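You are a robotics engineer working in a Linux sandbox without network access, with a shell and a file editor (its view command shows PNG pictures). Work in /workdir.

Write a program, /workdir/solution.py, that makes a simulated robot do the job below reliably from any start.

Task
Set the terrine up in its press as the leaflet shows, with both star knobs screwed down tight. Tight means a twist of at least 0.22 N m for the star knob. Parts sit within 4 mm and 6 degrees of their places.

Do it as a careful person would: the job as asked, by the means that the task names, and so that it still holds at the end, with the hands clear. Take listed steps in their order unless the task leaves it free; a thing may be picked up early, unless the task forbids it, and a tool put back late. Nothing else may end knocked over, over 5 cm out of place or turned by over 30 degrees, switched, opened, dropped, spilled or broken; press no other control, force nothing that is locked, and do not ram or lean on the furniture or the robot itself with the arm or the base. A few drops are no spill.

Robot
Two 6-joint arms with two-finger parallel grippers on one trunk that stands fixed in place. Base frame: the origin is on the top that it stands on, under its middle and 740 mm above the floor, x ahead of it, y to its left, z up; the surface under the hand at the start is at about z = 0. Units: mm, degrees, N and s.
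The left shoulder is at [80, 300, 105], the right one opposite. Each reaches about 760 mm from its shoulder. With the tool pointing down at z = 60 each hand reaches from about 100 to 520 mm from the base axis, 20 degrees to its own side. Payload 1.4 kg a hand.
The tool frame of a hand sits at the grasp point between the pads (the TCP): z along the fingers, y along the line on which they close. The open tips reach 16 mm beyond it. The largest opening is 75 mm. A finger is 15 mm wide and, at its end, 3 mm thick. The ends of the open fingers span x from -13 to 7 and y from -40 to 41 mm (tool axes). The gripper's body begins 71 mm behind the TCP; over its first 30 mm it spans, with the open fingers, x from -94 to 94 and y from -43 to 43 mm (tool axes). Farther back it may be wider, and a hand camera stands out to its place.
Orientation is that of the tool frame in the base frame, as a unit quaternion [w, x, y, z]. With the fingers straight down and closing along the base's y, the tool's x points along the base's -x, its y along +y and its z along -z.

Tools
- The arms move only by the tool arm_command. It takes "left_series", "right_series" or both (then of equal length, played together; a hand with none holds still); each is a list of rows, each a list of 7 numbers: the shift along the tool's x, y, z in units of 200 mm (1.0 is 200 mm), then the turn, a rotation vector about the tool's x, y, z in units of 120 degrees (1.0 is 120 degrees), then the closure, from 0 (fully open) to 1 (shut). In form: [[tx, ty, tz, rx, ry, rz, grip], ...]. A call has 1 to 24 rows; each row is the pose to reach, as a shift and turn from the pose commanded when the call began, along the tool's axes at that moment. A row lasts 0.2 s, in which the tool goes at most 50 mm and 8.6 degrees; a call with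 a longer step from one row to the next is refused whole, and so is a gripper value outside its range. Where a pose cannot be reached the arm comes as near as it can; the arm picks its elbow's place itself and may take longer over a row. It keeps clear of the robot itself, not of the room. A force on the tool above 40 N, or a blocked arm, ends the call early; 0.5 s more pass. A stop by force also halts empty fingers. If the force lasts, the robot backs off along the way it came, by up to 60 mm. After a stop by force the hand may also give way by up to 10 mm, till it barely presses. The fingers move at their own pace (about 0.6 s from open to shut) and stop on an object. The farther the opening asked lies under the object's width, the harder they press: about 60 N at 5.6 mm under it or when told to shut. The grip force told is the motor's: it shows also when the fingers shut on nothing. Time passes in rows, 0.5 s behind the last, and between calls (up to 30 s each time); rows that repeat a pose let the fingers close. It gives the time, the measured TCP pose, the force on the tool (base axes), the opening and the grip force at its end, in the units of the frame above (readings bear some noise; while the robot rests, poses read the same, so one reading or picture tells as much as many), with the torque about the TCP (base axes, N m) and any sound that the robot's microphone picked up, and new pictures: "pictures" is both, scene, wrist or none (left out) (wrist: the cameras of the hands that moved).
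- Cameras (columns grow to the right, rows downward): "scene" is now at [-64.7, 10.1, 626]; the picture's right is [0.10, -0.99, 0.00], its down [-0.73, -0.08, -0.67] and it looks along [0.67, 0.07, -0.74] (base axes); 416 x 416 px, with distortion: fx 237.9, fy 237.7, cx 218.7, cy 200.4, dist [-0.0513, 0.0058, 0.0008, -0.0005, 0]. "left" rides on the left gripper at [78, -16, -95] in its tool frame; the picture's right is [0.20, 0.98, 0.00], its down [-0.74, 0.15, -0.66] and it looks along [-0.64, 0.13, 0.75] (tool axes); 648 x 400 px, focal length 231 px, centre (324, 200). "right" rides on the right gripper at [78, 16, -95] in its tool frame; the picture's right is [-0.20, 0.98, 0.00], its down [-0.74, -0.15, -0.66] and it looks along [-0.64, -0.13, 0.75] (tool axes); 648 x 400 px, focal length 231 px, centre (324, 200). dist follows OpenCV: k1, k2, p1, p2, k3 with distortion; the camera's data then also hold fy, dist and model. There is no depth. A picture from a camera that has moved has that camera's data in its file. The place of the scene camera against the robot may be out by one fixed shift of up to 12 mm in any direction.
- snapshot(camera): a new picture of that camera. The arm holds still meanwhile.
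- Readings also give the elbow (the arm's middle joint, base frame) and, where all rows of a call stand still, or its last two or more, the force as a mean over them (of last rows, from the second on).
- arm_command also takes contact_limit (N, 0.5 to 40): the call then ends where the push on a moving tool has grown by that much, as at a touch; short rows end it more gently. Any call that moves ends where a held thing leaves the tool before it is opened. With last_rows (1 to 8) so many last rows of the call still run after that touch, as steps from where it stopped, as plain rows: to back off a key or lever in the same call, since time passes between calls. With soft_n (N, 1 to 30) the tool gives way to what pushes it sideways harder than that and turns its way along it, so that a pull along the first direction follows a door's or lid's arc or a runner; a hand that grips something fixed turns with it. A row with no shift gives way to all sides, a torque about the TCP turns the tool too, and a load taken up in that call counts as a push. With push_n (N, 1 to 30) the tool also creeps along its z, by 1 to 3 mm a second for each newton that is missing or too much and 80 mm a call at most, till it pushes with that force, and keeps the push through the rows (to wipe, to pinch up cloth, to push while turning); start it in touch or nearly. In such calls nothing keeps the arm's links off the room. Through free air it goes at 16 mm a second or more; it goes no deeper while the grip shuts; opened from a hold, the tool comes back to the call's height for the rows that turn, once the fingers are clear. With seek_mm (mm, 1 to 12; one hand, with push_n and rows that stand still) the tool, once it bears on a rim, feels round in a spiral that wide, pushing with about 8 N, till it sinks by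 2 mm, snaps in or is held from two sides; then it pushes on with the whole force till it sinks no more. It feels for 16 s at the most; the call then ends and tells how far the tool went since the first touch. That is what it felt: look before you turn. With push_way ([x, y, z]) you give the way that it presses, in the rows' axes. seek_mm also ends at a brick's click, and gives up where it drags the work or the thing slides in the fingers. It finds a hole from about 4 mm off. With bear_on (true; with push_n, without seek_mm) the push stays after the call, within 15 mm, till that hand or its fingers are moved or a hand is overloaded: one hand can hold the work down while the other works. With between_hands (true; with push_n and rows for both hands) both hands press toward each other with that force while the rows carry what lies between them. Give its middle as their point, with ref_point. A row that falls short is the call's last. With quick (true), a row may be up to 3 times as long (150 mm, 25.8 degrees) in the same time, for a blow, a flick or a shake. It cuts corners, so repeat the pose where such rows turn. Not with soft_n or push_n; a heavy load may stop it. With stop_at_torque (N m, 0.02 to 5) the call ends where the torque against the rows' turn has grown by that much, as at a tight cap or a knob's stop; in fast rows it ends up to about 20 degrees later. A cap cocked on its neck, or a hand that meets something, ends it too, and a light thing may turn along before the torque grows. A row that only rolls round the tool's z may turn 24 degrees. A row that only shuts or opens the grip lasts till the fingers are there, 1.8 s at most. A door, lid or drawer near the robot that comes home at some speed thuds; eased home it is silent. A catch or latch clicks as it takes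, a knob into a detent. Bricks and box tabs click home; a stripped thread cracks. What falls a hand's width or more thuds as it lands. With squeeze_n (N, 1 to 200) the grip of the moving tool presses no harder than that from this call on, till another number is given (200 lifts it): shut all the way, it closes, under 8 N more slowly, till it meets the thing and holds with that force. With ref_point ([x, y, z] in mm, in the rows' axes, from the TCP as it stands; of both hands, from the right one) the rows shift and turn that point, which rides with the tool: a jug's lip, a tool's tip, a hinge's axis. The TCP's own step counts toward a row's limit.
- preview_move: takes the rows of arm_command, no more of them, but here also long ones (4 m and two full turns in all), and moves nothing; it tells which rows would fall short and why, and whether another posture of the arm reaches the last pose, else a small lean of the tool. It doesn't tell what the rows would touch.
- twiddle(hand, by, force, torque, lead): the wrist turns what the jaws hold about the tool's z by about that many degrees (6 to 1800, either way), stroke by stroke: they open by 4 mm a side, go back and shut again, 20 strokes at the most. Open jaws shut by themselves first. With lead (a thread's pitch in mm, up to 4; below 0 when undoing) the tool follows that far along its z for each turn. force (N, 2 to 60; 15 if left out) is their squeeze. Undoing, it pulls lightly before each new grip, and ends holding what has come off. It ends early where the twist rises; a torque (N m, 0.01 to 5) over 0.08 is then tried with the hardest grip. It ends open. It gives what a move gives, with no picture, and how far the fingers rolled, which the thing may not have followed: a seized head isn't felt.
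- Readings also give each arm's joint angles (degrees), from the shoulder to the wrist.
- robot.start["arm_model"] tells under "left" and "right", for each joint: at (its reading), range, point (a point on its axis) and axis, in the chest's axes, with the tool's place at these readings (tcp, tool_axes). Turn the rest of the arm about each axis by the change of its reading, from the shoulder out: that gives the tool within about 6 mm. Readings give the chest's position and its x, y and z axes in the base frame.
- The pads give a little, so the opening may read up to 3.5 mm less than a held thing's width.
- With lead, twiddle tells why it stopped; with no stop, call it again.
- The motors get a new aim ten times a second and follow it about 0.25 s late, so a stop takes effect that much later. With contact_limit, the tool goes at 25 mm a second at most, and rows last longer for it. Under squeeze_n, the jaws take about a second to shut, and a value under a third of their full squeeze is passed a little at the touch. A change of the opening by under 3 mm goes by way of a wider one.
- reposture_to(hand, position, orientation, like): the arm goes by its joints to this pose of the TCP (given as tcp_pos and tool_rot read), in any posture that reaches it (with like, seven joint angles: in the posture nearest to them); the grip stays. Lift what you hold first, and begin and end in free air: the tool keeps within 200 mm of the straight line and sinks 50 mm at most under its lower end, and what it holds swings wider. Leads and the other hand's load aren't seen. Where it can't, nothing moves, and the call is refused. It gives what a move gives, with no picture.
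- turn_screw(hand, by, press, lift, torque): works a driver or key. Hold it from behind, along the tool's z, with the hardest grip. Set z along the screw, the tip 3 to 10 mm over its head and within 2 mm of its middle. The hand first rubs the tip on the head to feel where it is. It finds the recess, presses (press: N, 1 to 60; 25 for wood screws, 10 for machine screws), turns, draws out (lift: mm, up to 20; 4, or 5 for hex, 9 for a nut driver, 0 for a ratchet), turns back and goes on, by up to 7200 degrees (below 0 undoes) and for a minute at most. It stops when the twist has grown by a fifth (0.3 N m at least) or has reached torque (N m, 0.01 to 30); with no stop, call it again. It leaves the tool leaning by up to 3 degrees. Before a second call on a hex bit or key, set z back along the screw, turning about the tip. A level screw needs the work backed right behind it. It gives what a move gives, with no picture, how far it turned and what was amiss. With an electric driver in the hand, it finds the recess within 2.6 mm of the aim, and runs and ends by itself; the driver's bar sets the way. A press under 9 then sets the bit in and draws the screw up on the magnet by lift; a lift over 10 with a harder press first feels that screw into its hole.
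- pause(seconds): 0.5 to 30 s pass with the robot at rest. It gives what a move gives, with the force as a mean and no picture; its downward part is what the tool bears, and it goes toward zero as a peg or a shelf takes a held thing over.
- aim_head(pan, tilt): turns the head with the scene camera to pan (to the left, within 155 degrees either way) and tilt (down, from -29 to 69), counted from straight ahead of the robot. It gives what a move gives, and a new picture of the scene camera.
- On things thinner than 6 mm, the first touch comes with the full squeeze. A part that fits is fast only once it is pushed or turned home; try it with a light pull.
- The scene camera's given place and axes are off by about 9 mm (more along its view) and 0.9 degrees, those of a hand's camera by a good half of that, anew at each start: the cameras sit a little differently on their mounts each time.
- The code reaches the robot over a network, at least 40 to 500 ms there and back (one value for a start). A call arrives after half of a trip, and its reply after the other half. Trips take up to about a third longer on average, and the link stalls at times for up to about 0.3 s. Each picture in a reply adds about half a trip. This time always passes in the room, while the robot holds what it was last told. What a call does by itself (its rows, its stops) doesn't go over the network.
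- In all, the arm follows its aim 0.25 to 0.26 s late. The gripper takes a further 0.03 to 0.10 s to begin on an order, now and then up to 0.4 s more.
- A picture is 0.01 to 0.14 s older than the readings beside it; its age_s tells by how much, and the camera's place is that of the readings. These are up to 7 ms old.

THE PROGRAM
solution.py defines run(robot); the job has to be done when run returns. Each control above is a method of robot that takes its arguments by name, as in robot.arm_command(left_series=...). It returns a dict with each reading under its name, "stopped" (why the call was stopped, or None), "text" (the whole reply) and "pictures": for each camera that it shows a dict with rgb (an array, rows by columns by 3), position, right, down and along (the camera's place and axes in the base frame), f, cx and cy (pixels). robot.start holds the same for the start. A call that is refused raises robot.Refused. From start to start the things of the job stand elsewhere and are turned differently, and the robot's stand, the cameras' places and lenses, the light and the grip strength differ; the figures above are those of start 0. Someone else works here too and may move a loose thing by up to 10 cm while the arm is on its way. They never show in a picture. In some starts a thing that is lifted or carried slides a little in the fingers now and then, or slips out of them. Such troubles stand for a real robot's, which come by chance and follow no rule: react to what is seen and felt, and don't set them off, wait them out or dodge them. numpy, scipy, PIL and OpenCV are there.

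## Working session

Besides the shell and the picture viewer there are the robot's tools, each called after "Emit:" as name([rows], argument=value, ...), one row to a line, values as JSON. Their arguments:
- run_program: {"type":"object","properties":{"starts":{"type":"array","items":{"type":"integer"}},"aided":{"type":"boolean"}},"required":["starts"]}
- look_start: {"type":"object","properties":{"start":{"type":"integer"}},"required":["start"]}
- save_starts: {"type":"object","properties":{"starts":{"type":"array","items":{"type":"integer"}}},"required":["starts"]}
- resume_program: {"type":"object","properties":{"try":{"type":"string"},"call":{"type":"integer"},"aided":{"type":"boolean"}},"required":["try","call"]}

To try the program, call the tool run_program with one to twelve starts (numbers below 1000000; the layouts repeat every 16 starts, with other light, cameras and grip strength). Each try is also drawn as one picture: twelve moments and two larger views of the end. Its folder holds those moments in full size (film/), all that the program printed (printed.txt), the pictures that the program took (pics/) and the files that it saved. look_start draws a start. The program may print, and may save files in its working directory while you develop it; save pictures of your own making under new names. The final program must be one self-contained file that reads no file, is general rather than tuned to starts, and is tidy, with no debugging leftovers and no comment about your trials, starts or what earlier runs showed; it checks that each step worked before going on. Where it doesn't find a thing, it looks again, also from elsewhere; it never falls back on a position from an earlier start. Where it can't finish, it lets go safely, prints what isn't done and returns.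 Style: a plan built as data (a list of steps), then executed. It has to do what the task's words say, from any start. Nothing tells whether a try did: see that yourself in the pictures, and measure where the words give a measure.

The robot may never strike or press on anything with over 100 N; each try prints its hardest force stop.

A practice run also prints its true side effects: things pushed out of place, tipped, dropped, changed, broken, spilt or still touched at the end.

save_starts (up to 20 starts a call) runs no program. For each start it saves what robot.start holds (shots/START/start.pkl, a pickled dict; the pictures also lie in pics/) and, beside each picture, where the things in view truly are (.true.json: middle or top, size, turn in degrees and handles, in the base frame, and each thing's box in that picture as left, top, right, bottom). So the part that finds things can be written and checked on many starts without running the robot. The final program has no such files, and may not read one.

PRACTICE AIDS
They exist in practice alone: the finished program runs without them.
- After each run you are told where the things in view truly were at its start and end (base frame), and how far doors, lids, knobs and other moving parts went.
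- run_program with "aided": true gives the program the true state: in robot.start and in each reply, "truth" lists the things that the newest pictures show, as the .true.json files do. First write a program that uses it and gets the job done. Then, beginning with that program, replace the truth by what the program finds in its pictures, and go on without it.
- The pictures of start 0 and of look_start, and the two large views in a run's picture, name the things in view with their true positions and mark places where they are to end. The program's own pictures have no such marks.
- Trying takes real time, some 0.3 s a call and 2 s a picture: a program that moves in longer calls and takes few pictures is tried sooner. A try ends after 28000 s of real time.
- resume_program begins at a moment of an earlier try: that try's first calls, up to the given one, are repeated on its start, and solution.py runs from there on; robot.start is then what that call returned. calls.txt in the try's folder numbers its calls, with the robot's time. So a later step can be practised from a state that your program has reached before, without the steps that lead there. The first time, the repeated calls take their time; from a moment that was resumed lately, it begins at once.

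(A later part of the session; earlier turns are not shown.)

```bash
cd /workdir; cat src/e_arm.py src/f_room.py
```

```text
# ---------------------------------------------------------------- the robot

WIDEST = 75.0
# An arm's errors: the joints' zero points, their passing wobble, the camera's mount and the arm's foot.
ZEROS, WOBBLE, MOUNT, FOOT = slice(0, 6), slice(6, 12), slice(12, 18), slice(18, 24)
WOBBLE_SIZE = np.array([0.15, 0.13, 0.16, 0.22, 0.16, 0.16])
ARM_ERROR_SIZE = np.r_[1, 1, 1.2, 2.4, 2.2, 2.2, WOBBLE_SIZE, 5, 5, 6, 0.45, 0.45, 0.45, 3, 3, 2, 0.3, 0.3, 0.01]
HEAD_ERROR_SIZE = np.array([6, 6, 9, 0.7, 0.7, 0.7])


class Head:
    """The scene camera."""

    def __init__(self, robot, belief):
        self.robot, self.errors = robot, np.zeros(6)
        self.slot = belief.enlist(self, HEAD_ERROR_SIZE)
        self.wood = wood_colour(robot.start["pictures"]["scene"]["rgb"])

    def correct(self, change):
        self.errors += change

    def camera(self, picture, change=NO_CHANGE):
        return picture.pose @ twist(self.errors + change[..., self.slot])

    def snap(self, pan, tilt):
        return Picture(self.robot.aim_head(pan=pan, tilt=tilt)["pictures"]["scene"], self.wood)


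class Arm:
    """One arm: where it truly is, and moves that make up for its joints' friction and sag."""

    def __init__(self, robot, belief, name):
        self.robot, self.belief, self.name, self.side = robot, belief, name, SIDES[name]
        self.slot = belief.enlist(self, ARM_ERROR_SIZE)
        self.unlearn()
        self.wood = wood_colour(robot.start["pictures"][name]["rgb"])
        self.load, self.grasp, self.push, self.opening, self.q = None, None, None, WIDEST, None
        self.read(robot.start)
        self.aim, self.bend, self.opened, self.adrift = self.q, np.zeros(6), WIDEST, False
        self.fingers, self.mounts, self.barred = Thing(belief, "fingers"), [], []
        self.note_mount(robot.start["pictures"][name])

    @property
    def parked(self):
        return abs(self.q - PARKED).max() < 5

    def correct(self, change):
        self.errors += change

    def unlearn(self):
        self.errors = np.r_[np.zeros(21), 0.4 * self.side, -0.6, 0]
        self.belief.fade(self.slot, 0, ARM_ERROR_SIZE)

    def wobble(self, keep):
        """The joints' passing errors change; this share of them stays."""
        self.errors[WOBBLE] *= keep
        self.belief.fade(self.slot[WOBBLE], keep, WOBBLE_SIZE)

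    def foot(self, errors):
        return shoulder(self.side) @ twist(errors[..., FOOT]) @ inv(shoulder(self.side))

    def links(self, q, change=NO_CHANGE):
        errors = self.errors + change[..., self.slot]
        foot = self.foot(errors)
        return [foot @ link for link in links(self.side, q + errors[..., ZEROS] + errors[..., WOBBLE])]

    def tool(self, q):
        """The true pose of the tool when the joints read q."""
        return self.links(q)[2]

    def place(self, change=NO_CHANGE):
        return self.links(self.q, change)[2]

    def solve(self, tool):
        """What the joints read when the tool truly has this pose."""
        return backward(self.side, inv(self.foot(self.errors)) @ tool) - self.errors[ZEROS] - self.errors[WOBBLE]

    def posture(self, tool):
        """Like solve, but the tool leans outward, about its load, where the wrist's limit asks for that."""
        q = self.solve(tool)
        for _ in range(3):
            excess = np.clip(q[..., 3] - HIGHEST[3] + 1, 0, 20)
            pivot = frame(np.eye(3), (tool @ self.load.pose if self.load else tool)[..., :3, 3])
            pivot = pivot @ turn(Z, -self.side * q[..., 0])
            tool = pivot @ turn(Y, -excess / 1.35) @ inv(pivot) @ tool
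            q = self.solve(tool)
        return q

    def note_mount(self, data):
        """Works out where on the tool the pictures' data put the camera."""
        self.mounts.append(put(inv(forward(self.side, self.q)), np.array([data["position"]]))[0])
        self.mount = frame(lens(self.side)[:3, :3], np.median(self.mounts, 0))

    def lens(self, change=NO_CHANGE):
        return self.mount @ twist((self.errors + change[..., self.slot])[..., MOUNT])

    def camera(self, picture, change=NO_CHANGE):
        return self.links(picture.joints, change)[2] @ self.lens(change)

    def balls(self, q, opening, load=None):
        """The centres and radii of balls round the arm, hand and load."""
        forearm, wrist, tool = self.links(q)
        groups = [(tool, hand_balls(self.side, opening)), (wrist, WRIST_BALLS), (forearm, FOREARM_BALLS)]
        if load:
            groups.append((tool @ load.pose, load.shape.balls() - (0, 0, 0, FINE)))
        return (np.concatenate([put(pose, balls[:, :3]) for pose, balls in groups], -2),
                np.concatenate([balls[:, 3] for _, balls in groups]))

    def hulls(self):
        """Sets of points whose hulls hold the arm."""
        forearm, wrist, tool = self.links(self.q)
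        joints = [shift(z=-70) @ shoulder(self.side), shoulder(self.side), forearm, wrist @ shift(z=74),
                  tool @ shift(-20, 0, -110), tool @ shift(-10, 0, -20)]
        balls = [joint[:3, 3] + radius * BALL for joint, radius in zip(joints, (55, 55, 60, 75, 115, 50))]
        return [np.vstack(pair) for pair in zip(balls, balls[1:])]

    def sag(self, q):
        """How far each joint is bent by the load's weight or, with the load set down, by the push."""
        burden = -self.push if self.push is not None else self.load.part.weight if self.load else 0
        middle = self.load.pose @ shift(z=self.load.shape.height / 2) if self.load else np.eye(4)
        heights = (forward(self.side, q + np.vstack([np.eye(6), np.zeros(6)]) * 0.01) @ middle)[:, 2, 3]
        return burden * (heights[:6] - heights[6]) / np.radians(10) / STIFFNESS

    def read(self, reply):
        joints = np.array(reply[self.name + "_joint angles"])[[0, 1, 3, 4, 5, 6]]
        told = Rotation.from_quat(np.roll(reply[self.name + "_tool_rot"], -1))
        rotation = Rotation.concatenate([told, Rotation.from_matrix(forward(self.side, joints)[:3, :3])]).mean()
        q = backward(self.side, frame(rotation.as_matrix(), reply[self.name + "_tcp_pos"]))
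        if self.q is not None:
            way = abs(q - self.q).max()
            self.wobble(np.exp(-way / 25 - min(way, 0.5) / 4))
        self.q, self.width, self.reply = q, reply[self.name + "_gripper_width"], reply

    def command(self, aims, **options):
        """Plays the joint angles as rows; a new opening of the fingers comes first."""
        if self.opening != self.opened:
            aims, self.opened = [self.aim, *aims], self.opening
        for first in range(0, len(aims), 24):
            some = np.array(aims[first:first + 24])
            rows = untwist(inv(forward(self.side, self.aim)) @ forward(self.side, some)) / np.repeat([200, 120], 3)
            rows = np.c_[rows.round(7), np.full(len(rows), 1 - self.opening / WIDEST)].tolist()
            try:
                reply = self.robot.arm_command(**{self.name + "_series": rows}, **options)
            except self.robot.Refused as refusal:
                raise Trouble(f"the {self.name} arm refused a move: {refusal}") from None
            self.read(reply)
            self.aim = some[-1]
            if reply["stopped"] or "out of reach" in reply["text"]:
                self.aim, self.bend = self.q, np.zeros(6)
                if not reply["stopped"]:
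                    self.barred.append(self.q)
                elif "left the tool" in reply["stopped"]:
                    self.drop()
                raise Trouble(f"the {self.name} arm stopped: {reply['stopped'] or 'out of reach'}")

    def take_aim(self):
        """A stop leaves open what the robot is aiming at; a move to a given pose settles that.  For free air only."""
        tool = forward(self.side, self.aim)
        with suppress(self.robot.Refused):
            self.read(self.robot.reposture_to(
                hand=self.name, position=tool[:3, 3].tolist(), like=np.insert(self.aim, 2, 0).tolist(),
                orientation=np.roll(Rotation.from_matrix(tool[:3, :3]).as_quat(), 1).tolist()))
        self.adrift = False

    def follow(self, path, pace, steady=False, **options):
        """Goes through joint angles, at most pace mm a row, with each joint's aim ahead by its deadband.

        With steady, what the joints lag beyond their deadband now is made up for as well.
        """
        gap = self.aim - self.q - self.bend
        lead = np.clip(gap, -deadband(self.q), deadband(self.q))
        bias, q, aims = (gap - lead) * steady, self.q, [self.aim]
        for goal in path:
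            lead, self.bend = np.clip(lead + 5 * (goal - q), -deadband(goal), deadband(goal)), self.sag(goal)
            aim = np.clip(goal + lead + bias + self.bend, LOWEST - (1, 1, 5, 1, 1, 0), HIGHEST + (1, 1, 1, 1, 1, 0))
            poses = forward(self.side, np.linspace(aims[-1], aim, 9))
            steps = 8 * untwist(inv(poses[:-1]) @ poses[1:])
            count = max(norm(steps[:, :3], axis=1).max() / pace, abs(aim - aims[-1]).max() / 12,
                        norm(steps[:, 3:], axis=1).max() / min(8, 2 + pace / 4))
            aims += list(np.linspace(aims[-1], aim, int(count) + 2)[1:])
            q = goal
        easing = [aims[-1] + (aims[-2] - aims[-1]) * rest for rest in (0.45, 0.15, 0.03, 0)]
        self.command(aims[1:-1] + easing, **options)

    def trace(self, tools, pace, steady=False, **options):
        """Goes through true poses."""
        path = self.posture(tools)
        if leeway(path).min() < -3:
            raise Trouble(f"the {self.name} arm cannot reach that far")
        self.follow(path, pace, steady, **options)

    def glide(self, goal, pace=10, steady=False):
        """Goes straight to a true pose."""
        way = untwist(inv(self.place()) @ goal)
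        count = 1 + int(max(norm(way[:3]) / pace, norm(way[3:]) / 5))
        self.trace(self.place() @ twist(np.outer(np.arange(1, count + 1) / count, way)), pace * 2, steady)

    def settle(self, goal, within, tries):
        """Goes to a true pose in free air and closes in on it."""
        goal = self.tool(self.posture(goal))
        for attempt in range(tries):
            miss = self.place()[:3, 3] - goal[:3, 3]
            if norm(miss * (1, 1, 0.35)) < within and norm(untwist(inv(goal) @ self.place())[3:]) < 0.7 * within:
                return
            self.glide(goal, steady=attempt > 0)

    def grip(self, opening, squeeze=200):
        self.opening = opening
        self.command([self.aim] * 2, squeeze_n=squeeze)

    def holds(self):
        """Whether the fingers are as far apart as the grasp makes them."""
        return max(self.grasp.grip.width - 5, 1) < self.width < self.grasp.grip.width + 4

    def check_slide(self):
        slide = self.grasp.hold @ self.load.pose
        if norm(slide[:3, 3]) > 16 or tilt_of(slide) > 13:
            raise Trouble(f"the {self.load.kind} has slid in the fingers")

    def overhang(self):
        """How far the finger tips seem to stand out below the load."""
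        return max(0, -put(inv(self.load.pose), FINGER_TIP)[:, 2].min())

    def drop(self):
        """Notes that the load is gone."""
        if self.load:
            self.load.forget()
        self.load = None

    def relax(self):
        """Stops pushing or pulling on whatever the hand touches."""
        self.push, self.bend = None, np.zeros(6)
        self.command(np.linspace(self.aim, self.q, 4)[1:])

    def snap(self):
        picture = Picture(self.robot.snapshot(camera=self.name)["pictures"][self.name], self.wood)
        self.note_mount(picture.data)
        self.q = picture.joints = backward(self.side, picture.pose @ inv(self.mount))
        back = inv(self.lens())
        for finger in ENDS:
            tip = np.array([(7, 0, 16), (7, 3, 16), (-2, 0, 15), (-8, 0, 12), (-18, 0, 0), (7, 7.5, -12), (-30, 7, -14)])
            root = np.array([(7, 0, -12), (7, 7.5, -12), (-30, 0, -14), (7, 0, -70), (7, 26, -54), (7, 26, -70),
                             (-62, 0, -50), (-94, 0, -62), (-94, 26, -70)])
            for corners in (tip, root):
                picture.cover(put(back, (corners + (0, self.width / 2, 0)) * (1, finger, 1)), 3)
        picture.cover(put(back, np.array([(x, y, z) for x in (-94, 8) for y in (-48, 48) for z in (-64, -95)])), 3)
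        return picture

    def see_fingers(self):
        """Learns how the camera sits on the hand from a picture of the empty fingers."""
        picture, self.fingers.shape = self.snap(), Fingers(self.side, self.width)
        picture.covered[:] = 0
        self.belief.assume(self.fingers, np.eye(4), (0.2, 0.1, 0.2, 0.1, 0.1, 0.1), self)
        self.belief.observe(self, picture, self.fingers)


# ---------------------------------------------------------------- keeping clear

FREE = 45.0  # a clearance that is as good as any
CELL = 4.0
MAP = np.stack(np.meshgrid(np.arange(-60, 800, CELL), np.arange(-800, 800, CELL), 0, indexing="ij"), -1)[:, :, 0]
CLUTTER_HEIGHT = 100.0  # how tall unknown things are taken to be
POLE = Shape([prism(48, 48, 48, 0, 25), prism(30, 30, 30, 0, 560)], [(circle(1), 0, DARK, FAR)])
ARM_FOOT = Shape([prism(38, 100, 10, 0, 6), prism(50, 50, 50, 0, 150)], [(circle(1), 0, DARK, FAR)])
ARM_POST = Shape([prism(75, 75, 75, 0, 460)], [(circle(1), 0, DARK, FAR)])


class Room:
    """The obstacles, and ways between them."""

    def __init__(self, things):
        self.things, self.clutter = things, np.full(MAP.shape[:2], 200.0)

    def note_clutter(self, taken):
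        """Takes in on which cells of the map something unknown stands."""
        self.clutter = CELL * (ndimage.distance_transform_edt(~taken) - ndimage.distance_transform_edt(taken))

    def clutter_gaps(self, points, radii):
        """The gaps to the unknown things.  Their height is a guess, so they are shunned but never bar the way."""
        cells = np.clip(((points - MAP[0, 0])[..., :2] / CELL).round().astype(int), 0, np.array(MAP.shape[:2]) - 1)
        beside = self.clutter[cells[..., 0], cells[..., 1]] + points[..., 2] / 6
        gaps = np.maximum(beside, points[..., 2] - CLUTTER_HEIGHT) - radii
        return np.maximum(gaps, np.clip(6.5 + gaps / 15, 3.5, 7))

    def clearance(self, arm, points, radii, skip=(), table=True):
        """The least gap between a set of balls and the room, for each set."""
        flat = points.reshape(-1, 3)
        gaps = np.minimum(flat[:, 2] if table else np.inf, np.full(len(flat), 200.0))
        solids = [(thing.shape, thing.place()) for thing in self.things
                  if (thing.found or thing.kind == "press") and not thing.held and thing not in skip]
        solids += [(POLE, np.eye(4)), (ARM_FOOT, shift(60, 300 * arm.side)), (ARM_POST, shift(50, -310 * arm.side))]
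        for shape, pose in solids:
            local = put(inv(pose), flat)
            near = (abs(local - (0, 0, shape.height / 2)) < np.r_[shape.half, shape.height / 2] + 80).all(1)
            gaps[near] = np.minimum(gaps[near], shape.distance(local[near]))
        gaps = np.minimum(gaps.reshape(points.shape[:-1]) - radii, self.clutter_gaps(points, radii))
        return np.minimum(gaps.min(-1), FREE)

    def gaps(self, arm, q, opening, load=None, skip=()):
        return self.clearance(arm, *arm.balls(q, opening, load), skip)

    def rate(self, arm, tools, opening, skip, give, slack=0):
        """The cost of each row of tool poses: infinite out of reach or in collision, high close to either.

        give tells for each pose of a row by how much it may ask for more than the wrist's limit.
        Postures at which the arm has once fallen short are shunned.
        """
        q = arm.solve(tools)
        room = leeway(q - np.outer(give, np.eye(6)[3])).min(-1) + slack
        cost, able = np.full(room.shape, np.inf), room > 2.5
        if able.any():
            gap = self.gaps(arm, q[able], opening, skip=skip).min(-1) + slack
            cost[able] = np.where(gap > 3, 60 / np.maximum(gap, 3) + 40 / room[able], np.inf)
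        for barred in arm.barred:
            cost += 30 * (abs(q - barred).max(-1) < 15).any(-1)
        return cost + 0.5 * np.maximum(q[..., 3].max(-1) - HIGHEST[3], 0)

    def leg_costs(self, arm, starts, goals, floor):
        """The cost of going straight, by the joints, from each start to its goal."""
        starts, goals = np.broadcast_arrays(starts, goals)
        sweep = (abs(goals - starts) * (8, 8, 6, 4, 3, 2.5)).max(-1)
        q = np.linspace(starts, goals, 3 + int(sweep.max() / 18))
        points, radii = arm.balls(q, max(arm.width, arm.opening), arm.load)
        gaps = self.clearance(arm, points, radii)
        pain = 1 + 25 * (1 - gaps / FREE) ** 3
        if arm.load:
            pain += (tilt_of(arm.tool(q) @ arm.load.pose) / arm.load.part.lean) ** 2
        steps = norm(np.diff(points, axis=0), axis=-1).max(-1)
        cost = ((pain[1:] + pain[:-1]) / 2 * steps).sum(0)
        return np.where((gaps.min(0) < floor) | (leeway(q[1:-1]).min(0) < -2), np.inf, cost)

    def way_points(self, arm, q, spread, floor):
        """Postures above or inward of q that can be reached straight from it, with the cost of that."""
        count = 30
        raised = shift(*(RANDOM.normal(size=(2, count)) * 25 * spread), RANDOM.uniform(15, 130, count)) @ arm.tool(q)
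        bends = RANDOM.uniform((-8, -35, -20, -22, -8, -15), (8, 3, 20, 8, 8, 15), (count, 6)) * spread
        bends[:, 3] -= bends[:, 1] + bends[:, 2]
        posts = np.vstack([arm.solve(raised), q + bends, np.r_[q[0], READY[1:5], q[5]]])
        posts = np.vstack([q, posts[leeway(posts) > 1]])
        costs = self.leg_costs(arm, q, posts, floor)
        merit = costs + 25 * (FREE - self.gaps(arm, posts, max(arm.width, arm.opening), arm.load))
        merit -= 2 * np.minimum(arm.tool(posts)[:, 2, 3], 230) * RANDOM.uniform(0, 3, len(posts))
        best = np.r_[0, 1 + np.argsort(merit[1:])[:6]]
        return posts[best], costs[best]

    def travel(self, arm, goal):
        """Takes the arm to the joint angles of the goal, slowly where it is close to something."""
        opening, corners = max(arm.width, arm.opening), None
        floor = min(6, self.gaps(arm, np.array([arm.q, goal]), opening, arm.load).min() - 1.5)
        for spread in (1, 1, 1.5, 1.5, 2, 2, 2.5, 2.5):
            (outs, out_costs), (ins, in_costs) = (self.way_points(arm, q, spread, floor) for q in (arm.q, goal))
            costs = out_costs[:, None] + self.leg_costs(arm, outs[:, None], ins, floor) + in_costs
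            if np.isfinite(costs.min()):
                i, j = np.unravel_index(costs.argmin(), costs.shape)
                corners = [arm.q, outs[i], ins[j], goal]
                break
        if corners is None:
            raise Trouble(f"no free way for the {arm.name} arm")
        fine = np.vstack([np.linspace(a, b, 2 + int(abs(b - a).max() * 3)) for a, b in zip(corners, corners[1:])])
        points, radii = arm.balls(fine, opening, arm.load)
        gaps = ndimage.minimum_filter1d(self.clearance(arm, points, radii), 15)
        pace = np.clip(gaps * 0.9, 8, 30 if arm.load else 40)
        rows = np.r_[0, np.cumsum(norm(np.diff(points, axis=0), axis=-1).max(-1) / pace[1:])]
        marks = np.searchsorted(rows, np.linspace(0, rows[-1], 2 + int(rows[-1]))[1:-1])
        arm.follow(np.vstack([fine[marks], goal]), 44)
```

```bash
cd /workdir; cat src/g_planner.py src/h_survey.py
```

```text
# ---------------------------------------------------------------- choosing how to take a part

# A grip: the point (x, y) between the pads, the height of the finger tips, the direction of the tool,
# the width of what is gripped, the opening to come with, and how much less it is liked than the best one.
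Grip = namedtuple("Grip", "x y height yaw width opening cost")
# A part: its weight in N, how far it may lean when carried, how many turns leave it the same, its grips,
# how far the tool may be tilted, and how far the fingers may be rolled against its sides when they take it.
Part = namedtuple("Part", "weight lean turns grips tilt rolls")
PARTS = {
    "tray": Part(1.0, 15, 2, [Grip(x, s * 41.25, 5.5, 0, 2.5, 28, abs(x) / 4) for s in ENDS for x in (0, -20, 20)],
                 48, (0, -5, 5)),
    "mould": Part(4.6, 10, 2, [Grip(x, 0, 28, 0, 56, 75, abs(x) / 2) for x in (0, -12, 12, -24, 24)],
                  48, (0, -6, 6, -12, 12, -18, 18, -24, 24, -30, 30)),
    "plate": Part(0.8, 20, 2, [Grip(x, 0, 14, 0, 14, 44, abs(x) / 3) for x in (0, -7, 7)]
                  + [Grip(0, 0, 20, 90, 36, 52, 10)], 48, (0, -6, 6, -12, 12)),
    "block": Part(0.2, 30, 24, [Grip(0, 0, 14, 0, 25, 56, 0)], 48, (0,)),
    "bar": Part(2.4, 12, 2, [Grip(0, 0, 1, 0, 28, 46, 0)], 36, (0, -4, 4, -8, 8, -12, 12)),
    "knob": Part(0.2, 30, 5, [Grip(2, 0, 7, yaw, 40, 68, 0) for yaw in (90, 270)], 42, (0,)),
}
STROKE, FIRST_STROKE = 72, 90  # how far a knob is turned at a time
Grasps = namedtuple("Grasps", "grips reaches holds costs")
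Choice = namedtuple("Choice", "cost arm grip reach hold")
NO_CHOICE = Choice(np.inf, None, None, None, None)


def turns(count):
    return turn(Z, np.arange(count) * 360 / count)


def backed(tool, far):
    """The tool drawn back along its fingers and up."""
    return shift(z=0.45 * far) @ tool @ shift(z=-0.65 * far)


def grasps(kind):
    """For each way to take a part: its grip, the tool's pose on it before and after lifting, and a cost."""
    part, found = PARTS[kind], []
    for grip, roll, tilt in product(part.grips, part.rolls, range(-part.tilt, part.tilt + 1, 6)):
        hold = turn(Z, grip.yaw) @ turn(Y, -tilt) @ DOWN
        pad = put(hold, np.array([(-3.0, 0, 4)]))[0]
        hold[:3, 3] = grip.x - pad[0], grip.y - pad[1], grip.height - put(hold, FINGER_TIP)[:, 2].min()
        pivot = shift(grip.x, grip.y, grip.height + 4) @ turn(Z, grip.yaw)
        reach = pivot @ turn(X, roll) @ inv(pivot) @ hold
        reach[2, 3] += max(0, 1 + grip.opening / 2 * abs(np.sin(np.radians(roll))) - grip.height)
        balls = hand_balls(1, grip.opening)
        if (SHAPES[kind].distance(put(reach, balls[:, :3])) - balls[:, 3]).min() > FINE:
            flat_view = max(0, 1 - (hold @ lens(1))[2, 3] / 90)
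            found.append((grip, reach, hold, grip.cost + (tilt / 17) ** 2 + 1.8 * abs(roll) + 25 * flat_view))
    grips, *rest = zip(*found)
    return Grasps(grips, *map(np.array, rest))


class Planner:
    """Picks arms, grasps and places to stand."""

    def __init__(self, room, arms):
        self.room, self.arms, self.whim = room, arms, 0.0
        self.grasps = {kind: grasps(kind) for kind in PARTS}

    def viewpoints(self, arm, centre, count):
        """Postures, far apart, from which the hand's camera sees a point above the fingers."""
        draw = RANDOM.uniform((-180, -55, -30, -0.4, -0.55, 220), (180, 20, 30, 0.4, -0.3, 360), (4000, 6)).T
        tools = turn(Z, draw[0]) @ turn(Y, draw[1]) @ turn(X, draw[2]) @ DOWN
        rays = np.c_[draw[3], draw[4], np.ones(4000)]
        rays *= (draw[5] / norm(rays, axis=1))[:, None]
        tools[:, :3, 3] = centre - put(tools @ arm.lens(), rays[:, None])[:, 0]
        q = arm.solve(tools)
        q = q[(leeway(q) > 6) & (tools[:, 2, 3] > 110) & (abs(q[:, 0]) < 100) & (q[:, 1] > -35)][:300]
        q = q[self.room.gaps(arm, q, WIDEST) >= 40] if len(q) else q
        if not len(q):
            return []
        chosen = [q[norm(q - arm.q, axis=1).argmin()]]
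        while len(chosen) < count:
            apart = np.min([norm((q - other) * (1, 1.5, 1.5, 1.5, 1.5, 0.4), axis=1) for other in chosen], 0)
            chosen.append(q[np.argsort(apart)[int(0.9 * len(q))]])
        return chosen

    def best_ways(self, arm, thing, ways, stages, openings, slack=0):
        """For each grasp: its least cost and the turn of the part that gives it.

        Each stage of the move holds tool poses, by grasp and turn, and their give.
        """
        poses, give = zip(*stages)
        tools, openings = np.stack(poses, 2), np.array(openings)
        cost = np.empty(tools.shape[:2])
        for opening in set(openings):
            some = openings == opening
            cost[some] = self.room.rate(arm, tools[some], opening, [thing], give, slack)
        cost += RANDOM.uniform(0, self.whim, cost.shape)
        return cost.min(1), ways[cost.argmin(1)]

    def taking(self, arm, thing, grips, reaches):
        ways = turns(thing.part.turns)
        tools = thing.place() @ ways @ reaches[:, None]
        stages = [(tools, 0), (shift(z=25) @ tools, 7), (backed(tools, 65), 18)]
        return self.best_ways(arm, thing, ways, stages, [grip.opening for grip in grips])

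    def giving(self, arm, thing, pose, entry, grips, holds, slack=0):
        screwed = thing.kind == "knob" and entry > 0
        ways = turns(40 if screwed else thing.part.turns)
        tools = [pose @ turn(Z, -angle) @ ways @ holds[:, None] for angle in range(0, 1 + screwed * FIRST_STROKE, 45)]
        stages = [(tool, 0) for tool in tools] + [(backed(tools[-1], 40), 18)]
        stages.append((shift(z=entry + 14) @ tools[0], 12 if thing.kind == "bar" else 5))
        return self.best_ways(arm, thing, ways, stages, [min(grip.width + 14, WIDEST) for grip in grips], slack)

    def choose(self, thing, goal, entry):
        """The best way to carry a thing to a goal in one go."""
        (grips, reaches, holds, costs), best = self.grasps[thing.kind], NO_CHOICE
        for arm in self.arms:
            taking, ways = self.taking(arm, thing, grips, reaches)
            able = np.flatnonzero(np.isfinite(taking))
            if len(able):
                total = (costs + taking)[able] + 3 * arm.parked
                total += self.giving(arm, thing, goal, entry, [grips[i] for i in able], holds[able])[0]
                i = able[total.argmin()]
                if total.min() < best.cost:
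                    best = Choice(total.min(), arm, grips[i], ways[i] @ reaches[i], ways[i] @ holds[i])
        return best

    def turning(self, knob):
        """The best way to work a knob that is on its stud."""
        (grips, reaches, _, costs), ways, best = self.grasps[knob.kind], turns(knob.part.turns), NO_CHOICE
        tools = [knob.place() @ turn(Z, -share * STROKE) @ ways @ reaches[:, None] for share in (0, 0.5, 1)]
        stages = [(tool, 0) for tool in tools] + [(backed(tools[0], 40), 18)]
        for arm in self.arms:
            cost, way = self.best_ways(arm, knob, ways, stages, [56] * len(grips))
            cost += costs + 8 * arm.parked
            i = cost.argmin()
            if cost[i] < best.cost:
                best = Choice(cost[i], arm, grips[i], way[i] @ reaches[i], None)
        return best

    def free_spots(self, thing):
        """Poses on the table at which a thing would stand clear of everything else."""
        yaws = np.arange(0, 180, 15) if thing.part.turns == 2 else np.zeros(1)
        x, y, yaw = np.meshgrid(np.arange(150, 500, 30), np.arange(-480, 500, 30), yaws)
        spots = shift(x.ravel(), y.ravel()) @ turn(Z, yaw.ravel())
        balls = thing.shape.balls()
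        points = put(spots, balls[:, :3])
        gaps = np.min([self.room.clearance(arm, points, balls[:, 3], [thing], table=False) for arm in self.arms], 0)
        return RANDOM.permutation(spots[gaps > 18])[:500]

    def spot_costs(self, arm, thing, spots, grips, holds, costs):
        """For each spot: the least cost of having the thing there in one of the best of these grasps."""
        total = np.full(len(spots), np.inf)
        for i in np.argsort(costs)[:10]:
            if np.isfinite(costs[i]):
                tools = spots[:, None] @ turns(min(thing.part.turns, 8)) @ holds[i]
                stages = np.stack([tools, backed(tools, 65)], 2)
                cost = self.room.rate(arm, stages, grips[i].opening, [thing], (0, 18))
                total = np.minimum(total, costs[i] + cost.min(1))
        return total + norm(spots[:, :2, 3] - thing.place()[:2, 3], axis=1) / 200

    def relay(self, thing, goal, entry):
        """A spot on the table to which one grasp takes a thing, and from which another takes it to its goal."""
        (grips, reaches, holds, costs), spots = self.grasps[thing.kind], self.free_spots(thing)
        there = onward = np.full(len(spots), np.inf)
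        for arm in self.arms:
            taking = costs + self.taking(arm, thing, grips, reaches)[0]
            giving = costs + self.giving(arm, thing, goal, entry, grips, holds)[0]
            there = np.minimum(there, self.spot_costs(arm, thing, spots, grips, holds, taking))
            onward = np.minimum(onward, self.spot_costs(arm, thing, spots, grips, holds, giving))
        return min(zip(there + onward, spots), key=lambda pair: pair[0], default=(np.inf, None))

    def resting_place(self, arm):
        """A spot on the table for what an arm holds."""
        spots = shift(z=arm.overhang()) @ self.free_spots(arm.load)
        costs = self.spot_costs(arm, arm.load, spots, [arm.grasp.grip], [inv(arm.load.pose)], [0])
        if not np.isfinite(costs).any():
            raise Trouble(f"there is no room to put the {arm.load.kind} down")
        return spots[costs.argmin()]


# ---------------------------------------------------------------- finding things

# How a thing shows from above: its tint, its half sizes and the heights between which it is that wide;
# how many such patches are tried, how far off a patch may put it, and its pose when it rests like that.
Look = namedtuple("Look", "tint a b heights count error rest", defaults=(5, (6, 6, 0.1, 0.1, 0.1, 4), np.eye(4)))
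LOOKS = {
    "leaflet": [Look(LIGHT, 215, 20, (0,), 16, (15, 15, 3, 0.6, 0.6, 4))],
    "press": [Look(LIGHT, 135, 58, (0, 10))],
    "tray": [Look(LIGHT, 95, 42, (0, 20))],
    "mould": [Look(ORANGE, 80, 28, (0, 60))],
    "bar": [Look(LIGHT, 133, 14, (0, 12))],
    "plate": [Look(LIGHT, 75, 23, (0, 9))],
    "block": [Look(BLUE, 12, 12, (0, 40))],
    "knob": [Look(DARK, 19, 19, (11, 24), 5, (6, 6, 0.1, 0.1, 0.1, 25))],
}
Find = namedtuple("Find", "merit pose carrier eye picture")
SURE, LIKELY = 1.27, 1.1  # merits of a find: how well it fills its stencil plus the share of its edges seen
ASKEW = np.array([0, 0, 3, 3, 3, 0])  # how a part may sit on the press
HUNCH = 0.65  # stands in for the stencil where a thing is looked for at a given place


def stencil(look, yaw):
    """Weights that add up a footprint and take off what lies along its four sides."""
    margin = 9 + look.a / 10
    marks = CELL * np.arange(-(half := int((np.hypot(look.a, look.b) + margin) / CELL) + 1), half + 1)
    spots = abs(np.stack(np.meshgrid(marks, marks, indexing="ij"), -1) @ turn(Z, yaw)[:2, :2]) - (look.a, look.b)
    within, beyond = ramp(spots, 0, -CELL), ramp(spots, 1, 1 + CELL) * ramp(spots, margin + CELL, margin)
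    inside, ends, sides = within.prod(-1), beyond[..., 0] * within[..., 1], within[..., 0] * beyond[..., 1]
    return inside / inside.sum() - ends / ends.sum() / 2 - sides / sides.sum() / 2


def from_above(picture, camera, image, height):
    """An image of the picture's size, redrawn on the map at some height; what is not in view is nan."""
    points = put(inv(camera), MAP + (0, 0, height))
    pixels = picture.project(points)
    return np.where(picture.shows(pixels) & (points[..., 2] > 30), pick(image.astype(np.float32), pixels), np.nan)


def patches(picture, camera, look):
    """How well, and where on the table, patches have the tint and outline of a thing; y points off the camera."""
    tinted = likeness(picture.image, look.tint)
    solid = np.nan_to_num(np.min([from_above(picture, camera, tinted, z) for z in look.heights], 0), nan=0.4)
    yaws = np.arange(0, 180, 5 if look.a > 50 else 15) if look.a > look.b else [0]
    scores = np.array([cv2.filter2D(solid, -1, stencil(look, yaw)) for yaw in yaws])
    best = scores.max(0) + RANDOM.uniform(0, 1e-4, solid.shape)
    peaks = np.argwhere((best == ndimage.maximum_filter(best, 9)) & (best > 0.3))
    found = []
    for i, j in sorted(peaks, key=lambda cell: -best[tuple(cell)])[:look.count]:
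        spot = shift(*MAP[i, j]) @ turn(Z, yaws[scores[:, i, j].argmax()])
        found.append((best[i, j], spot @ turn(Z, 180 * (put(inv(spot), camera[None, :3, 3])[0, 1] > 0))))
    return found


class Finder:
    """Looks for things in views, which are pairs of a camera and its picture."""

    def __init__(self, belief, room):
        self.belief, self.room, self.hunches, self.refuted = belief, room, [], []
        self.leaflets = [Thing(belief, "leaflet") for _ in range(3)]

    @property
    def missing(self):
        return [thing for thing in self.room.things if not thing.found]

    def others(self, thing):
        return [other for other in self.room.things if other.known and other is not thing]

    def taken(self, thing, pose):
        """Whether a pose would put a thing into the middle of another; on the press only its twin counts."""
        middle = put(pose, np.array([(*thing.shape.prisms[0, :2], max(6, thing.shape.height / 5))]))
        return any(other.shape.distance(put(inv(other.place()), middle))[0] < 4
                   for other in self.others(thing) if pose[2, 3] < 8 or other.kind == thing.kind)

    def doubts(self, thing, pose):
        """How often a close look has not shown such a thing there."""
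        return sum(kind == thing.kind and norm(place - pose[:3, 3]) < 25 for kind, place in self.refuted)

    def search(self, thing, views):
        """Fits a thing's edges to every patch that looks like it, and to every hunch."""
        for eye, picture in views:
            camera, looks = eye.camera(picture), LOOKS[thing.kind]
            others = [(other.shape, inv(camera) @ other.place()) for other in self.others(thing)]
            guesses = [(score, spot @ look.rest, look.error, None)
                       for look in looks for score, spot in patches(picture, camera, look)]
            guesses += [(HUNCH, pose, np.add(looks[0].error, ASKEW * bool(carrier)), carrier)
                        for kind, pose, carrier in self.hunches if kind == thing.kind]
            for score, pose, error, carrier in guesses:
                within_reach = np.hypot(pose[0, 3] - 60, abs(pose[1, 3]) - 300) < 700
                if (within_reach or not thing.part) and not self.taken(thing, pose):
                    fit = Sighting(picture, thing.shape, inv(camera) @ pose, scatter(pose, error), others).fit()
                    if fit and fit.length > 20:
                        pose = pose @ twist(fit.offset)
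                        yield Find(score + fit.support - 0.12 * self.doubts(thing, pose), pose, carrier, eye, picture)

    def adopt(self, thing, finds, least):
        """Takes the best find as a thing's pose, if it has that much merit, and tells whether it has."""
        finds = [find for find in finds if find.merit > least and not self.taken(thing, find.pose)]
        if finds:
            _, pose, carrier, eye, picture = max(finds, key=lambda find: find.merit)
            if thing.kind == "press" and pose[:3, 0] @ thing.pose[:3, 0] < 0:
                pose = pose @ turn(Z, 180)
            if carrier:
                self.belief.assume(thing, inv(carrier.place()) @ pose, 4 * ON_TABLE + ASKEW, carrier)
            else:
                self.belief.assume(thing, pose, (50, 50, 0.1, 0.1, 0.1, 30))
                forecast = Forecast(self.belief, lambda change: inv(eye.camera(picture, change)) @ thing.place(change))
                forecast.learn(np.zeros(6), np.linalg.inv(thing.scatter((3, 3, 99, 99, 99, 3))))
        return bool(finds)

    def measure(self, thing, views):
        return [self.belief.observe(eye, picture, thing, self.others(thing)) for eye, picture in views]

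    def find_leaflets(self, views):
        """Adds the leaflets that stand about to the obstacles, once."""
        finds = list(self.search(self.leaflets[0], views)) if self.leaflets else []
        while self.leaflets:
            leaflet = self.leaflets.pop()
            if self.adopt(leaflet, finds, SURE):
                self.room.things.append(leaflet)

    def review(self, views):
        """Checks the press, and keeps only a hunch of each loose part, since someone may have moved it."""
        for thing in self.room.things:
            if thing.kind == "press" and thing.found:
                seen = self.measure(thing, views)
                if False in seen and True not in seen:
                    thing.forget()
            elif thing.part and thing.found and not thing.carrier:
                self.hunches.append((thing.kind, thing.place(), None))
                thing.forget()

    def scan(self, views, least):
        for thing in self.missing:
            if self.adopt(thing, self.search(thing, views), least):
                self.measure(thing, views)

    def foreign(self, picture, camera):
        """The map of what is neither bare table nor a known thing, in one picture."""
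        red, green, blue = np.moveaxis(np.log(cv2.GaussianBlur(picture.image, (0, 0), 0.8) + 0.03), -1, 0)
        bare = (abs(red - green) < 0.1) & (blue - green > -0.25) & (blue - red < 0.13) & (green > -1.1)
        picture = copy(picture)
        picture.covered = picture.covered.copy()
        solids = [(thing.shape, thing.place()) for thing in self.room.things if thing.known]
        for shape, pose in solids + [(POLE, np.eye(4))] + [(ARM_FOOT, shift(60, 300 * s)) for s in ENDS]:
            for corners in shape.corners.reshape(-1, 8, 3):
                picture.cover(put(inv(camera) @ pose, corners), 5)
        return from_above(picture, camera, ~bare, 0)

    def map_clutter(self, views):
        maps = [self.foreign(picture, eye.camera(picture)) for eye, picture in views]
        taken = np.nan_to_num(np.fmin.reduce(maps)) > 0.5
        taken = ndimage.binary_closing(ndimage.binary_opening(taken, iterations=2), iterations=3)
        self.room.note_clutter(ndimage.binary_fill_holes(taken))
```

```bash
cd /workdir; sed -n 1,270p src/i_job.py
```

```text
# ---------------------------------------------------------------- the job

# A step: what is done with which part; the part beneath it and how much of its play in that one may be used;
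# its place on the press; and how far above that place it begins to slide in.
Step = namedtuple("Step", "action kind base play x height entry")
PLAN = [
    Step("place", "tray", "press", 0, 0, 11, 8),
    Step("place", "mould", "tray", 1, 0, 15, 16),
    Step("place", "plate", "mould", (0.8, 0.2), 0, 60, 15),
    Step("place", "block", "plate", 1.2, -RING_X, 70, 7.5),
    Step("place", "block", "plate", 1.2, RING_X, 70, 7.5),
    Step("place", "bar", "press", 0, 0, 110, 24),
    Step("fasten", "knob", "press", 0, -STUD_X, 130, 4),
    Step("fasten", "knob", "press", 0, STUD_X, 130, 4),
]
TRIES = 10
HEAD_VIEWS, MORE_HEAD_VIEWS = ((0, 52), (32, 52), (-32, 52)), ((0, 69), (60, 55), (-60, 55))
HAND_VIEWS = ((520, 80), (500, 380), (230, 120))  # the points that the left hand looks at, and mirrored the right
# How a part may come to lie otherwise in the fingers: it slides, it swings, or it was gripped far from its middle.
SLIDE, SWING, OFF_MIDDLE = np.array([(3, 0.3, 5, 1.5, 6, 1), (6, 0.3, 6, 1.5, 18, 1), (40, 0.3, 2, 1, 2, 0.5)])
PITCH, TIGHT_HEIGHT = 1.25, 122.0
STROKES = 34  # so many are enough to run a knob down
TIGHT_TORQUE = 0.38  # N m beyond the free-running reading; 0.22 are asked for
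LIGHT_SQUEEZE = 10  # N, so that the fingers slip on a knob before they can drag the press round


class Descent:
    """Lowers what an arm holds to a goal; goal() tells the latest idea of that pose."""

    def __init__(self, planner, arm, goal, entry):
        self.arm, self.thing, self.goal, self.entry, self.aside = arm, arm.load, goal, entry, np.eye(4)
        cost, ways = planner.giving(arm, self.thing, goal(), entry, [arm.grasp.grip], inv(self.thing.pose)[None], 3)
        if not np.isfinite(cost[0]):
            raise Trouble(f"the {self.thing.kind} cannot be set down as it is held")
        self.way = ways[0]
        self.errors = RANDOM.normal(size=(400, 3)) * (1.6, 1.6, 0.7 * (self.thing.part.turns == 2))
        self.odds = np.ones(len(self.errors))

    def tool(self, height, motion=np.eye(4)):
        return shift(z=height) @ self.goal() @ self.aside @ motion @ self.way @ inv(self.thing.pose)

    def offset(self):
        return inv(self.goal()) @ self.thing.place() @ inv(self.way)

    def height(self):
        return self.offset()[2, 3]

    def beside(self):
        return norm(self.offset()[:2, 3]) > 7

    def wiggle(self, height):
        phase = np.radians(np.arange(1, 25) * 30)
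        size = 4.5 * abs(np.sin(phase / 4)) ** 0.5
        sway = size * np.sin(1.5 * phase) * 30 / max(self.thing.shape.half[0], 75)
        self.arm.trace(self.tool(height, shift(size * np.cos(phase), size * np.sin(phase)) @ turn(Z, sway)), 20)

    def step_aside(self, tried):
        """Aims at where the opening likeliest is, now that it has not been found at this offset."""
        def fits(first, second):
            x, y, yaw = np.moveaxis(abs(first - second), -1, 0)
            return np.maximum(x, y + np.radians(yaw) * self.thing.shape.half[0]) < 1.4

        self.odds[fits(self.errors, np.r_[tried[:2, 3], yaw_of(tried)])] *= 0.1
        x, y, yaw = self.errors[(fits(self.errors[:, None], self.errors) @ self.odds).argmax()]
        self.aside = shift(x, y) @ turn(Z, yaw)

    def sinks(self):
        """Tries to slide the part home, and tells whether it went."""
        arm, inside, home = self.arm, self.entry - 3.5, min(self.entry / 2, 4)
        arm.glide(self.tool(max(self.entry - 7, 0)), 3)
        self.tried = self.offset()
        if self.height() > inside:
            self.wiggle(self.entry - 5)
        if self.height() > inside + 1 or self.beside():
            return False
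        if self.height() > 6:
            arm.glide(self.tool(2), 3)
        arm.push = 1.5
        arm.glide(self.tool(-1), 3)
        if self.height() > home:
            self.wiggle(-1)
        return self.height() < home and not self.beside()

    def bites(self):
        """Tries to start a knob on its thread, and tells whether it then withstands a light pull."""
        arm = self.arm
        arm.glide(self.tool(2), 3)
        self.tried, arm.push = self.offset(), 2
        self.wiggle(0)
        arm.trace(self.tool(-1, turn(Z, np.linspace(0, -FIRST_STROKE, 16)[1:])), 30)
        low, arm.push = self.height(), None
        arm.glide(self.tool(low + 6, turn(Z, -FIRST_STROKE)), 3)
        return self.height() < low + 2.5


class Job:
    def __init__(self, robot):
        self.belief = Belief()
        self.head = Head(robot, self.belief)
        self.arms = [Arm(robot, self.belief, name) for name in SIDES]
        self.things = [Thing(self.belief, kind) for kind in ["press"] + [step.kind for step in PLAN]]
        self.press, self.room = self.things[0], Room(self.things)
        self.planner, self.finder = Planner(self.room, self.arms), Finder(self.belief, self.room)
        self.calibrated, self.done = set(), {}

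    # ---- looking

    def first(self, kind):
        return next(thing for thing in self.things if thing.kind == kind)

    def unused(self, kind):
        """The parts of a kind that no step is done with; one that has got onto the press goes before the others."""
        parts = [thing for thing in self.things
                 if thing.kind == kind and thing.known and thing not in self.done.values()]
        return [thing for thing in parts if thing.place()[2, 3] > 30] or parts

    def look(self, arm, *things, least=LEAST_SUPPORT, slides=(SLIDE, SWING)):
        """Takes a picture and measures the things in it.  Tells of each whether it is there, or None."""
        picture, seen = arm.snap(), []
        for thing in things:
            others = [other for other in self.finder.others(thing)
                      if norm(other.place()[:2, 3] - thing.place()[:2, 3]) < 330]
            drifts = slides if thing.held else [ON_TABLE * (2 if thing.carrier else 4 if thing is self.press else 8)]
            if thing.held:
                self.belief.doubt(thing, SLIDE / 8)
            seen.append(self.belief.observe(arm, picture, thing, others, drifts, least))
        return seen

    def lose(self, thing):
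        self.finder.refuted.append((thing.kind, thing.place()[:3, 3]))
        thing.forget()
        raise Trouble(f"the {thing.kind} is not where it was thought to be")

    def head_views(self, aims):
        pictures = [self.head.snap(pan, tilt) for pan, tilt in aims]
        for picture, arm in product(pictures, self.arms):
            for hull in arm.hulls():
                picture.cover(put(inv(self.head.camera(picture)), hull), 1)
        return [(self.head, picture) for picture in pictures]

    def further_views(self):
        """Yields views from ever other places: the head's first, then the hands'."""
        yield self.head_views(MORE_HEAD_VIEWS)
        if self.press.known and not any(arm.load for arm in self.arms):
            for arm in self.arms:
                self.call(arm)
                for centre in [self.press.place()[:3, 3] + (0, 0, 60)] + [(x, y * arm.side, 0) for x, y in HAND_VIEWS]:
                    for q in self.planner.viewpoints(arm, centre, 2):
                        self.room.travel(arm, q)
                        yield [(arm, arm.snap())]

    def survey(self, step):
        """Finds the things afresh.  The part of the step may also have got onto the press."""
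        for arm in self.arms:
            self.park(arm)
        finder, overview, further = self.finder, self.head_views(HEAD_VIEWS), self.further_views()
        finder.hunches = [(step.kind, self.seat(step), self.press)] if self.press.known else []
        finder.find_leaflets(overview)
        finder.review(overview)
        finder.scan(overview, SURE)
        finder.map_clutter(overview)
        views = list(overview)
        while finder.missing and (more := next(further, None)):
            finder.scan(more, SURE)
            views += more
        finder.scan(views, LIKELY)
        finder.map_clutter(overview)
        if not self.press.known:
            raise Trouble("the press is not to be seen")

    def inspect(self, thing):
        """Measures a part on the press afresh, from two sides."""
        arm, seen = self.call_any(), []
        self.belief.doubt(thing, ON_TABLE + ASKEW / 2)
        for q in self.planner.viewpoints(arm, thing.place()[:3, 3], 2):
            self.room.travel(arm, q)
            seen += self.look(arm, self.press, thing)[1:]
        if True not in seen:
            self.lose(thing)

    def calibrate(self, arm):
        """Learns the camera's mount from the fingers, and the joints' errors from views of the press.

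        A misfit in the first picture would mislead all later ones, so each picture is tried as the first.
        """
        def learn(order):
            self.belief.restore(naive)
            supports = []
            for picture in order:
                self.belief.observe(arm, picture, self.press, self.finder.others(self.press))
                supports.append(self.press.support)
                arm.wobble(0)
            return np.array(supports), self.belief.backup()

        pictures = []
        arm.unlearn()
        self.belief.doubt(self.press, ON_TABLE)
        for q in self.planner.viewpoints(arm, self.press.place()[:3, 3] + (0, 0, 30), 7):
            self.room.travel(arm, q)
            if not pictures:
                arm.see_fingers()
                naive = self.belief.backup()
            pictures.append(arm.snap())
            supports, best = max((learn(pictures[i:] + pictures[:i]) for i in range(len(pictures))),
                                 key=lambda outcome: outcome[0].sum())
            self.belief.restore(best)
            if (supports > 0.47).sum() >= 4:
                self.calibrated.add(arm)
                return
        self.lose(self.press)

    # ---- moving

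    def park(self, arm):
        """Takes an arm out of the way; with a load it only swings outward."""
        if arm.load:
            self.room.travel(arm, np.r_[-50, READY[1:]])
        elif not arm.parked:
            self.room.travel(arm, np.r_[arm.q[0], READY[1:]])
            arm.follow([PARKED], 44)

    def call(self, arm):
        """Makes room for an arm and brings it out; the first time, its errors are measured."""
        for other in self.arms:
            if other is not arm:
                self.park(other)
        if arm.parked:
            arm.follow([READY], 44)
        elif arm.adrift:
            self.room.travel(arm, np.r_[np.clip(arm.q[0], -120, 120), READY[1:]])
        if arm.adrift:
            arm.take_aim()
        if arm not in self.calibrated:
            self.calibrate(arm)

    def call_any(self):
        """Calls the arm that is out already, or else the one nearer to the press."""
        arm = min(self.arms, key=lambda arm: (arm.parked, -arm.side * self.press.place()[1, 3]))
        self.call(arm)
        return arm

    def withdraw(self, arm, far):
        """Draws a hand back, or lifts its load, in a way that is within its reach."""
        ways = [backed(arm.place(), far), arm.place() @ shift(z=-far)] * (not arm.load)
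        for goal in ways + [shift(z=far) @ arm.place(), shift(z=far / 2) @ arm.place()]:
            if leeway(arm.posture(goal)) > -2:
                return arm.glide(goal, 6 if arm.load else 8)

    def approach(self, thing, choice, far):
        """Brings the open fingers round a thing, measuring it on the way."""
        arm, before = choice.arm, thing.place()
        self.call(arm)
        arm.grasp, arm.opening = choice, choice.grip.opening
        self.room.travel(arm, arm.posture(backed(thing.place() @ choice.reach, far)))
        # A long part that has been moved lengthwise still shows many of its edges.
        wary = thing.part.turns == 2 and not self.finder.doubts(thing, before)
        for distance in (32, 8):
            least = (0.6 if distance > 8 else thing.support - 0.22) if wary else 0
            if self.look(arm, thing, least=max(least, LEAST_SUPPORT)) != [True]:
                self.lose(thing)
            moved = untwist(inv(before) @ thing.place())
            if distance > 8 and (norm(moved[:3]) > 14 or norm(moved[3:]) > 10):
                raise Trouble(f"the {thing.kind} lies otherwise than was thought")
            arm.glide(backed(thing.place() @ choice.reach, distance))
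        arm.settle(thing.place() @ choice.reach, 1.2, 3)

    def take(self, thing, choice):
        """Grips a thing and lifts it."""
```

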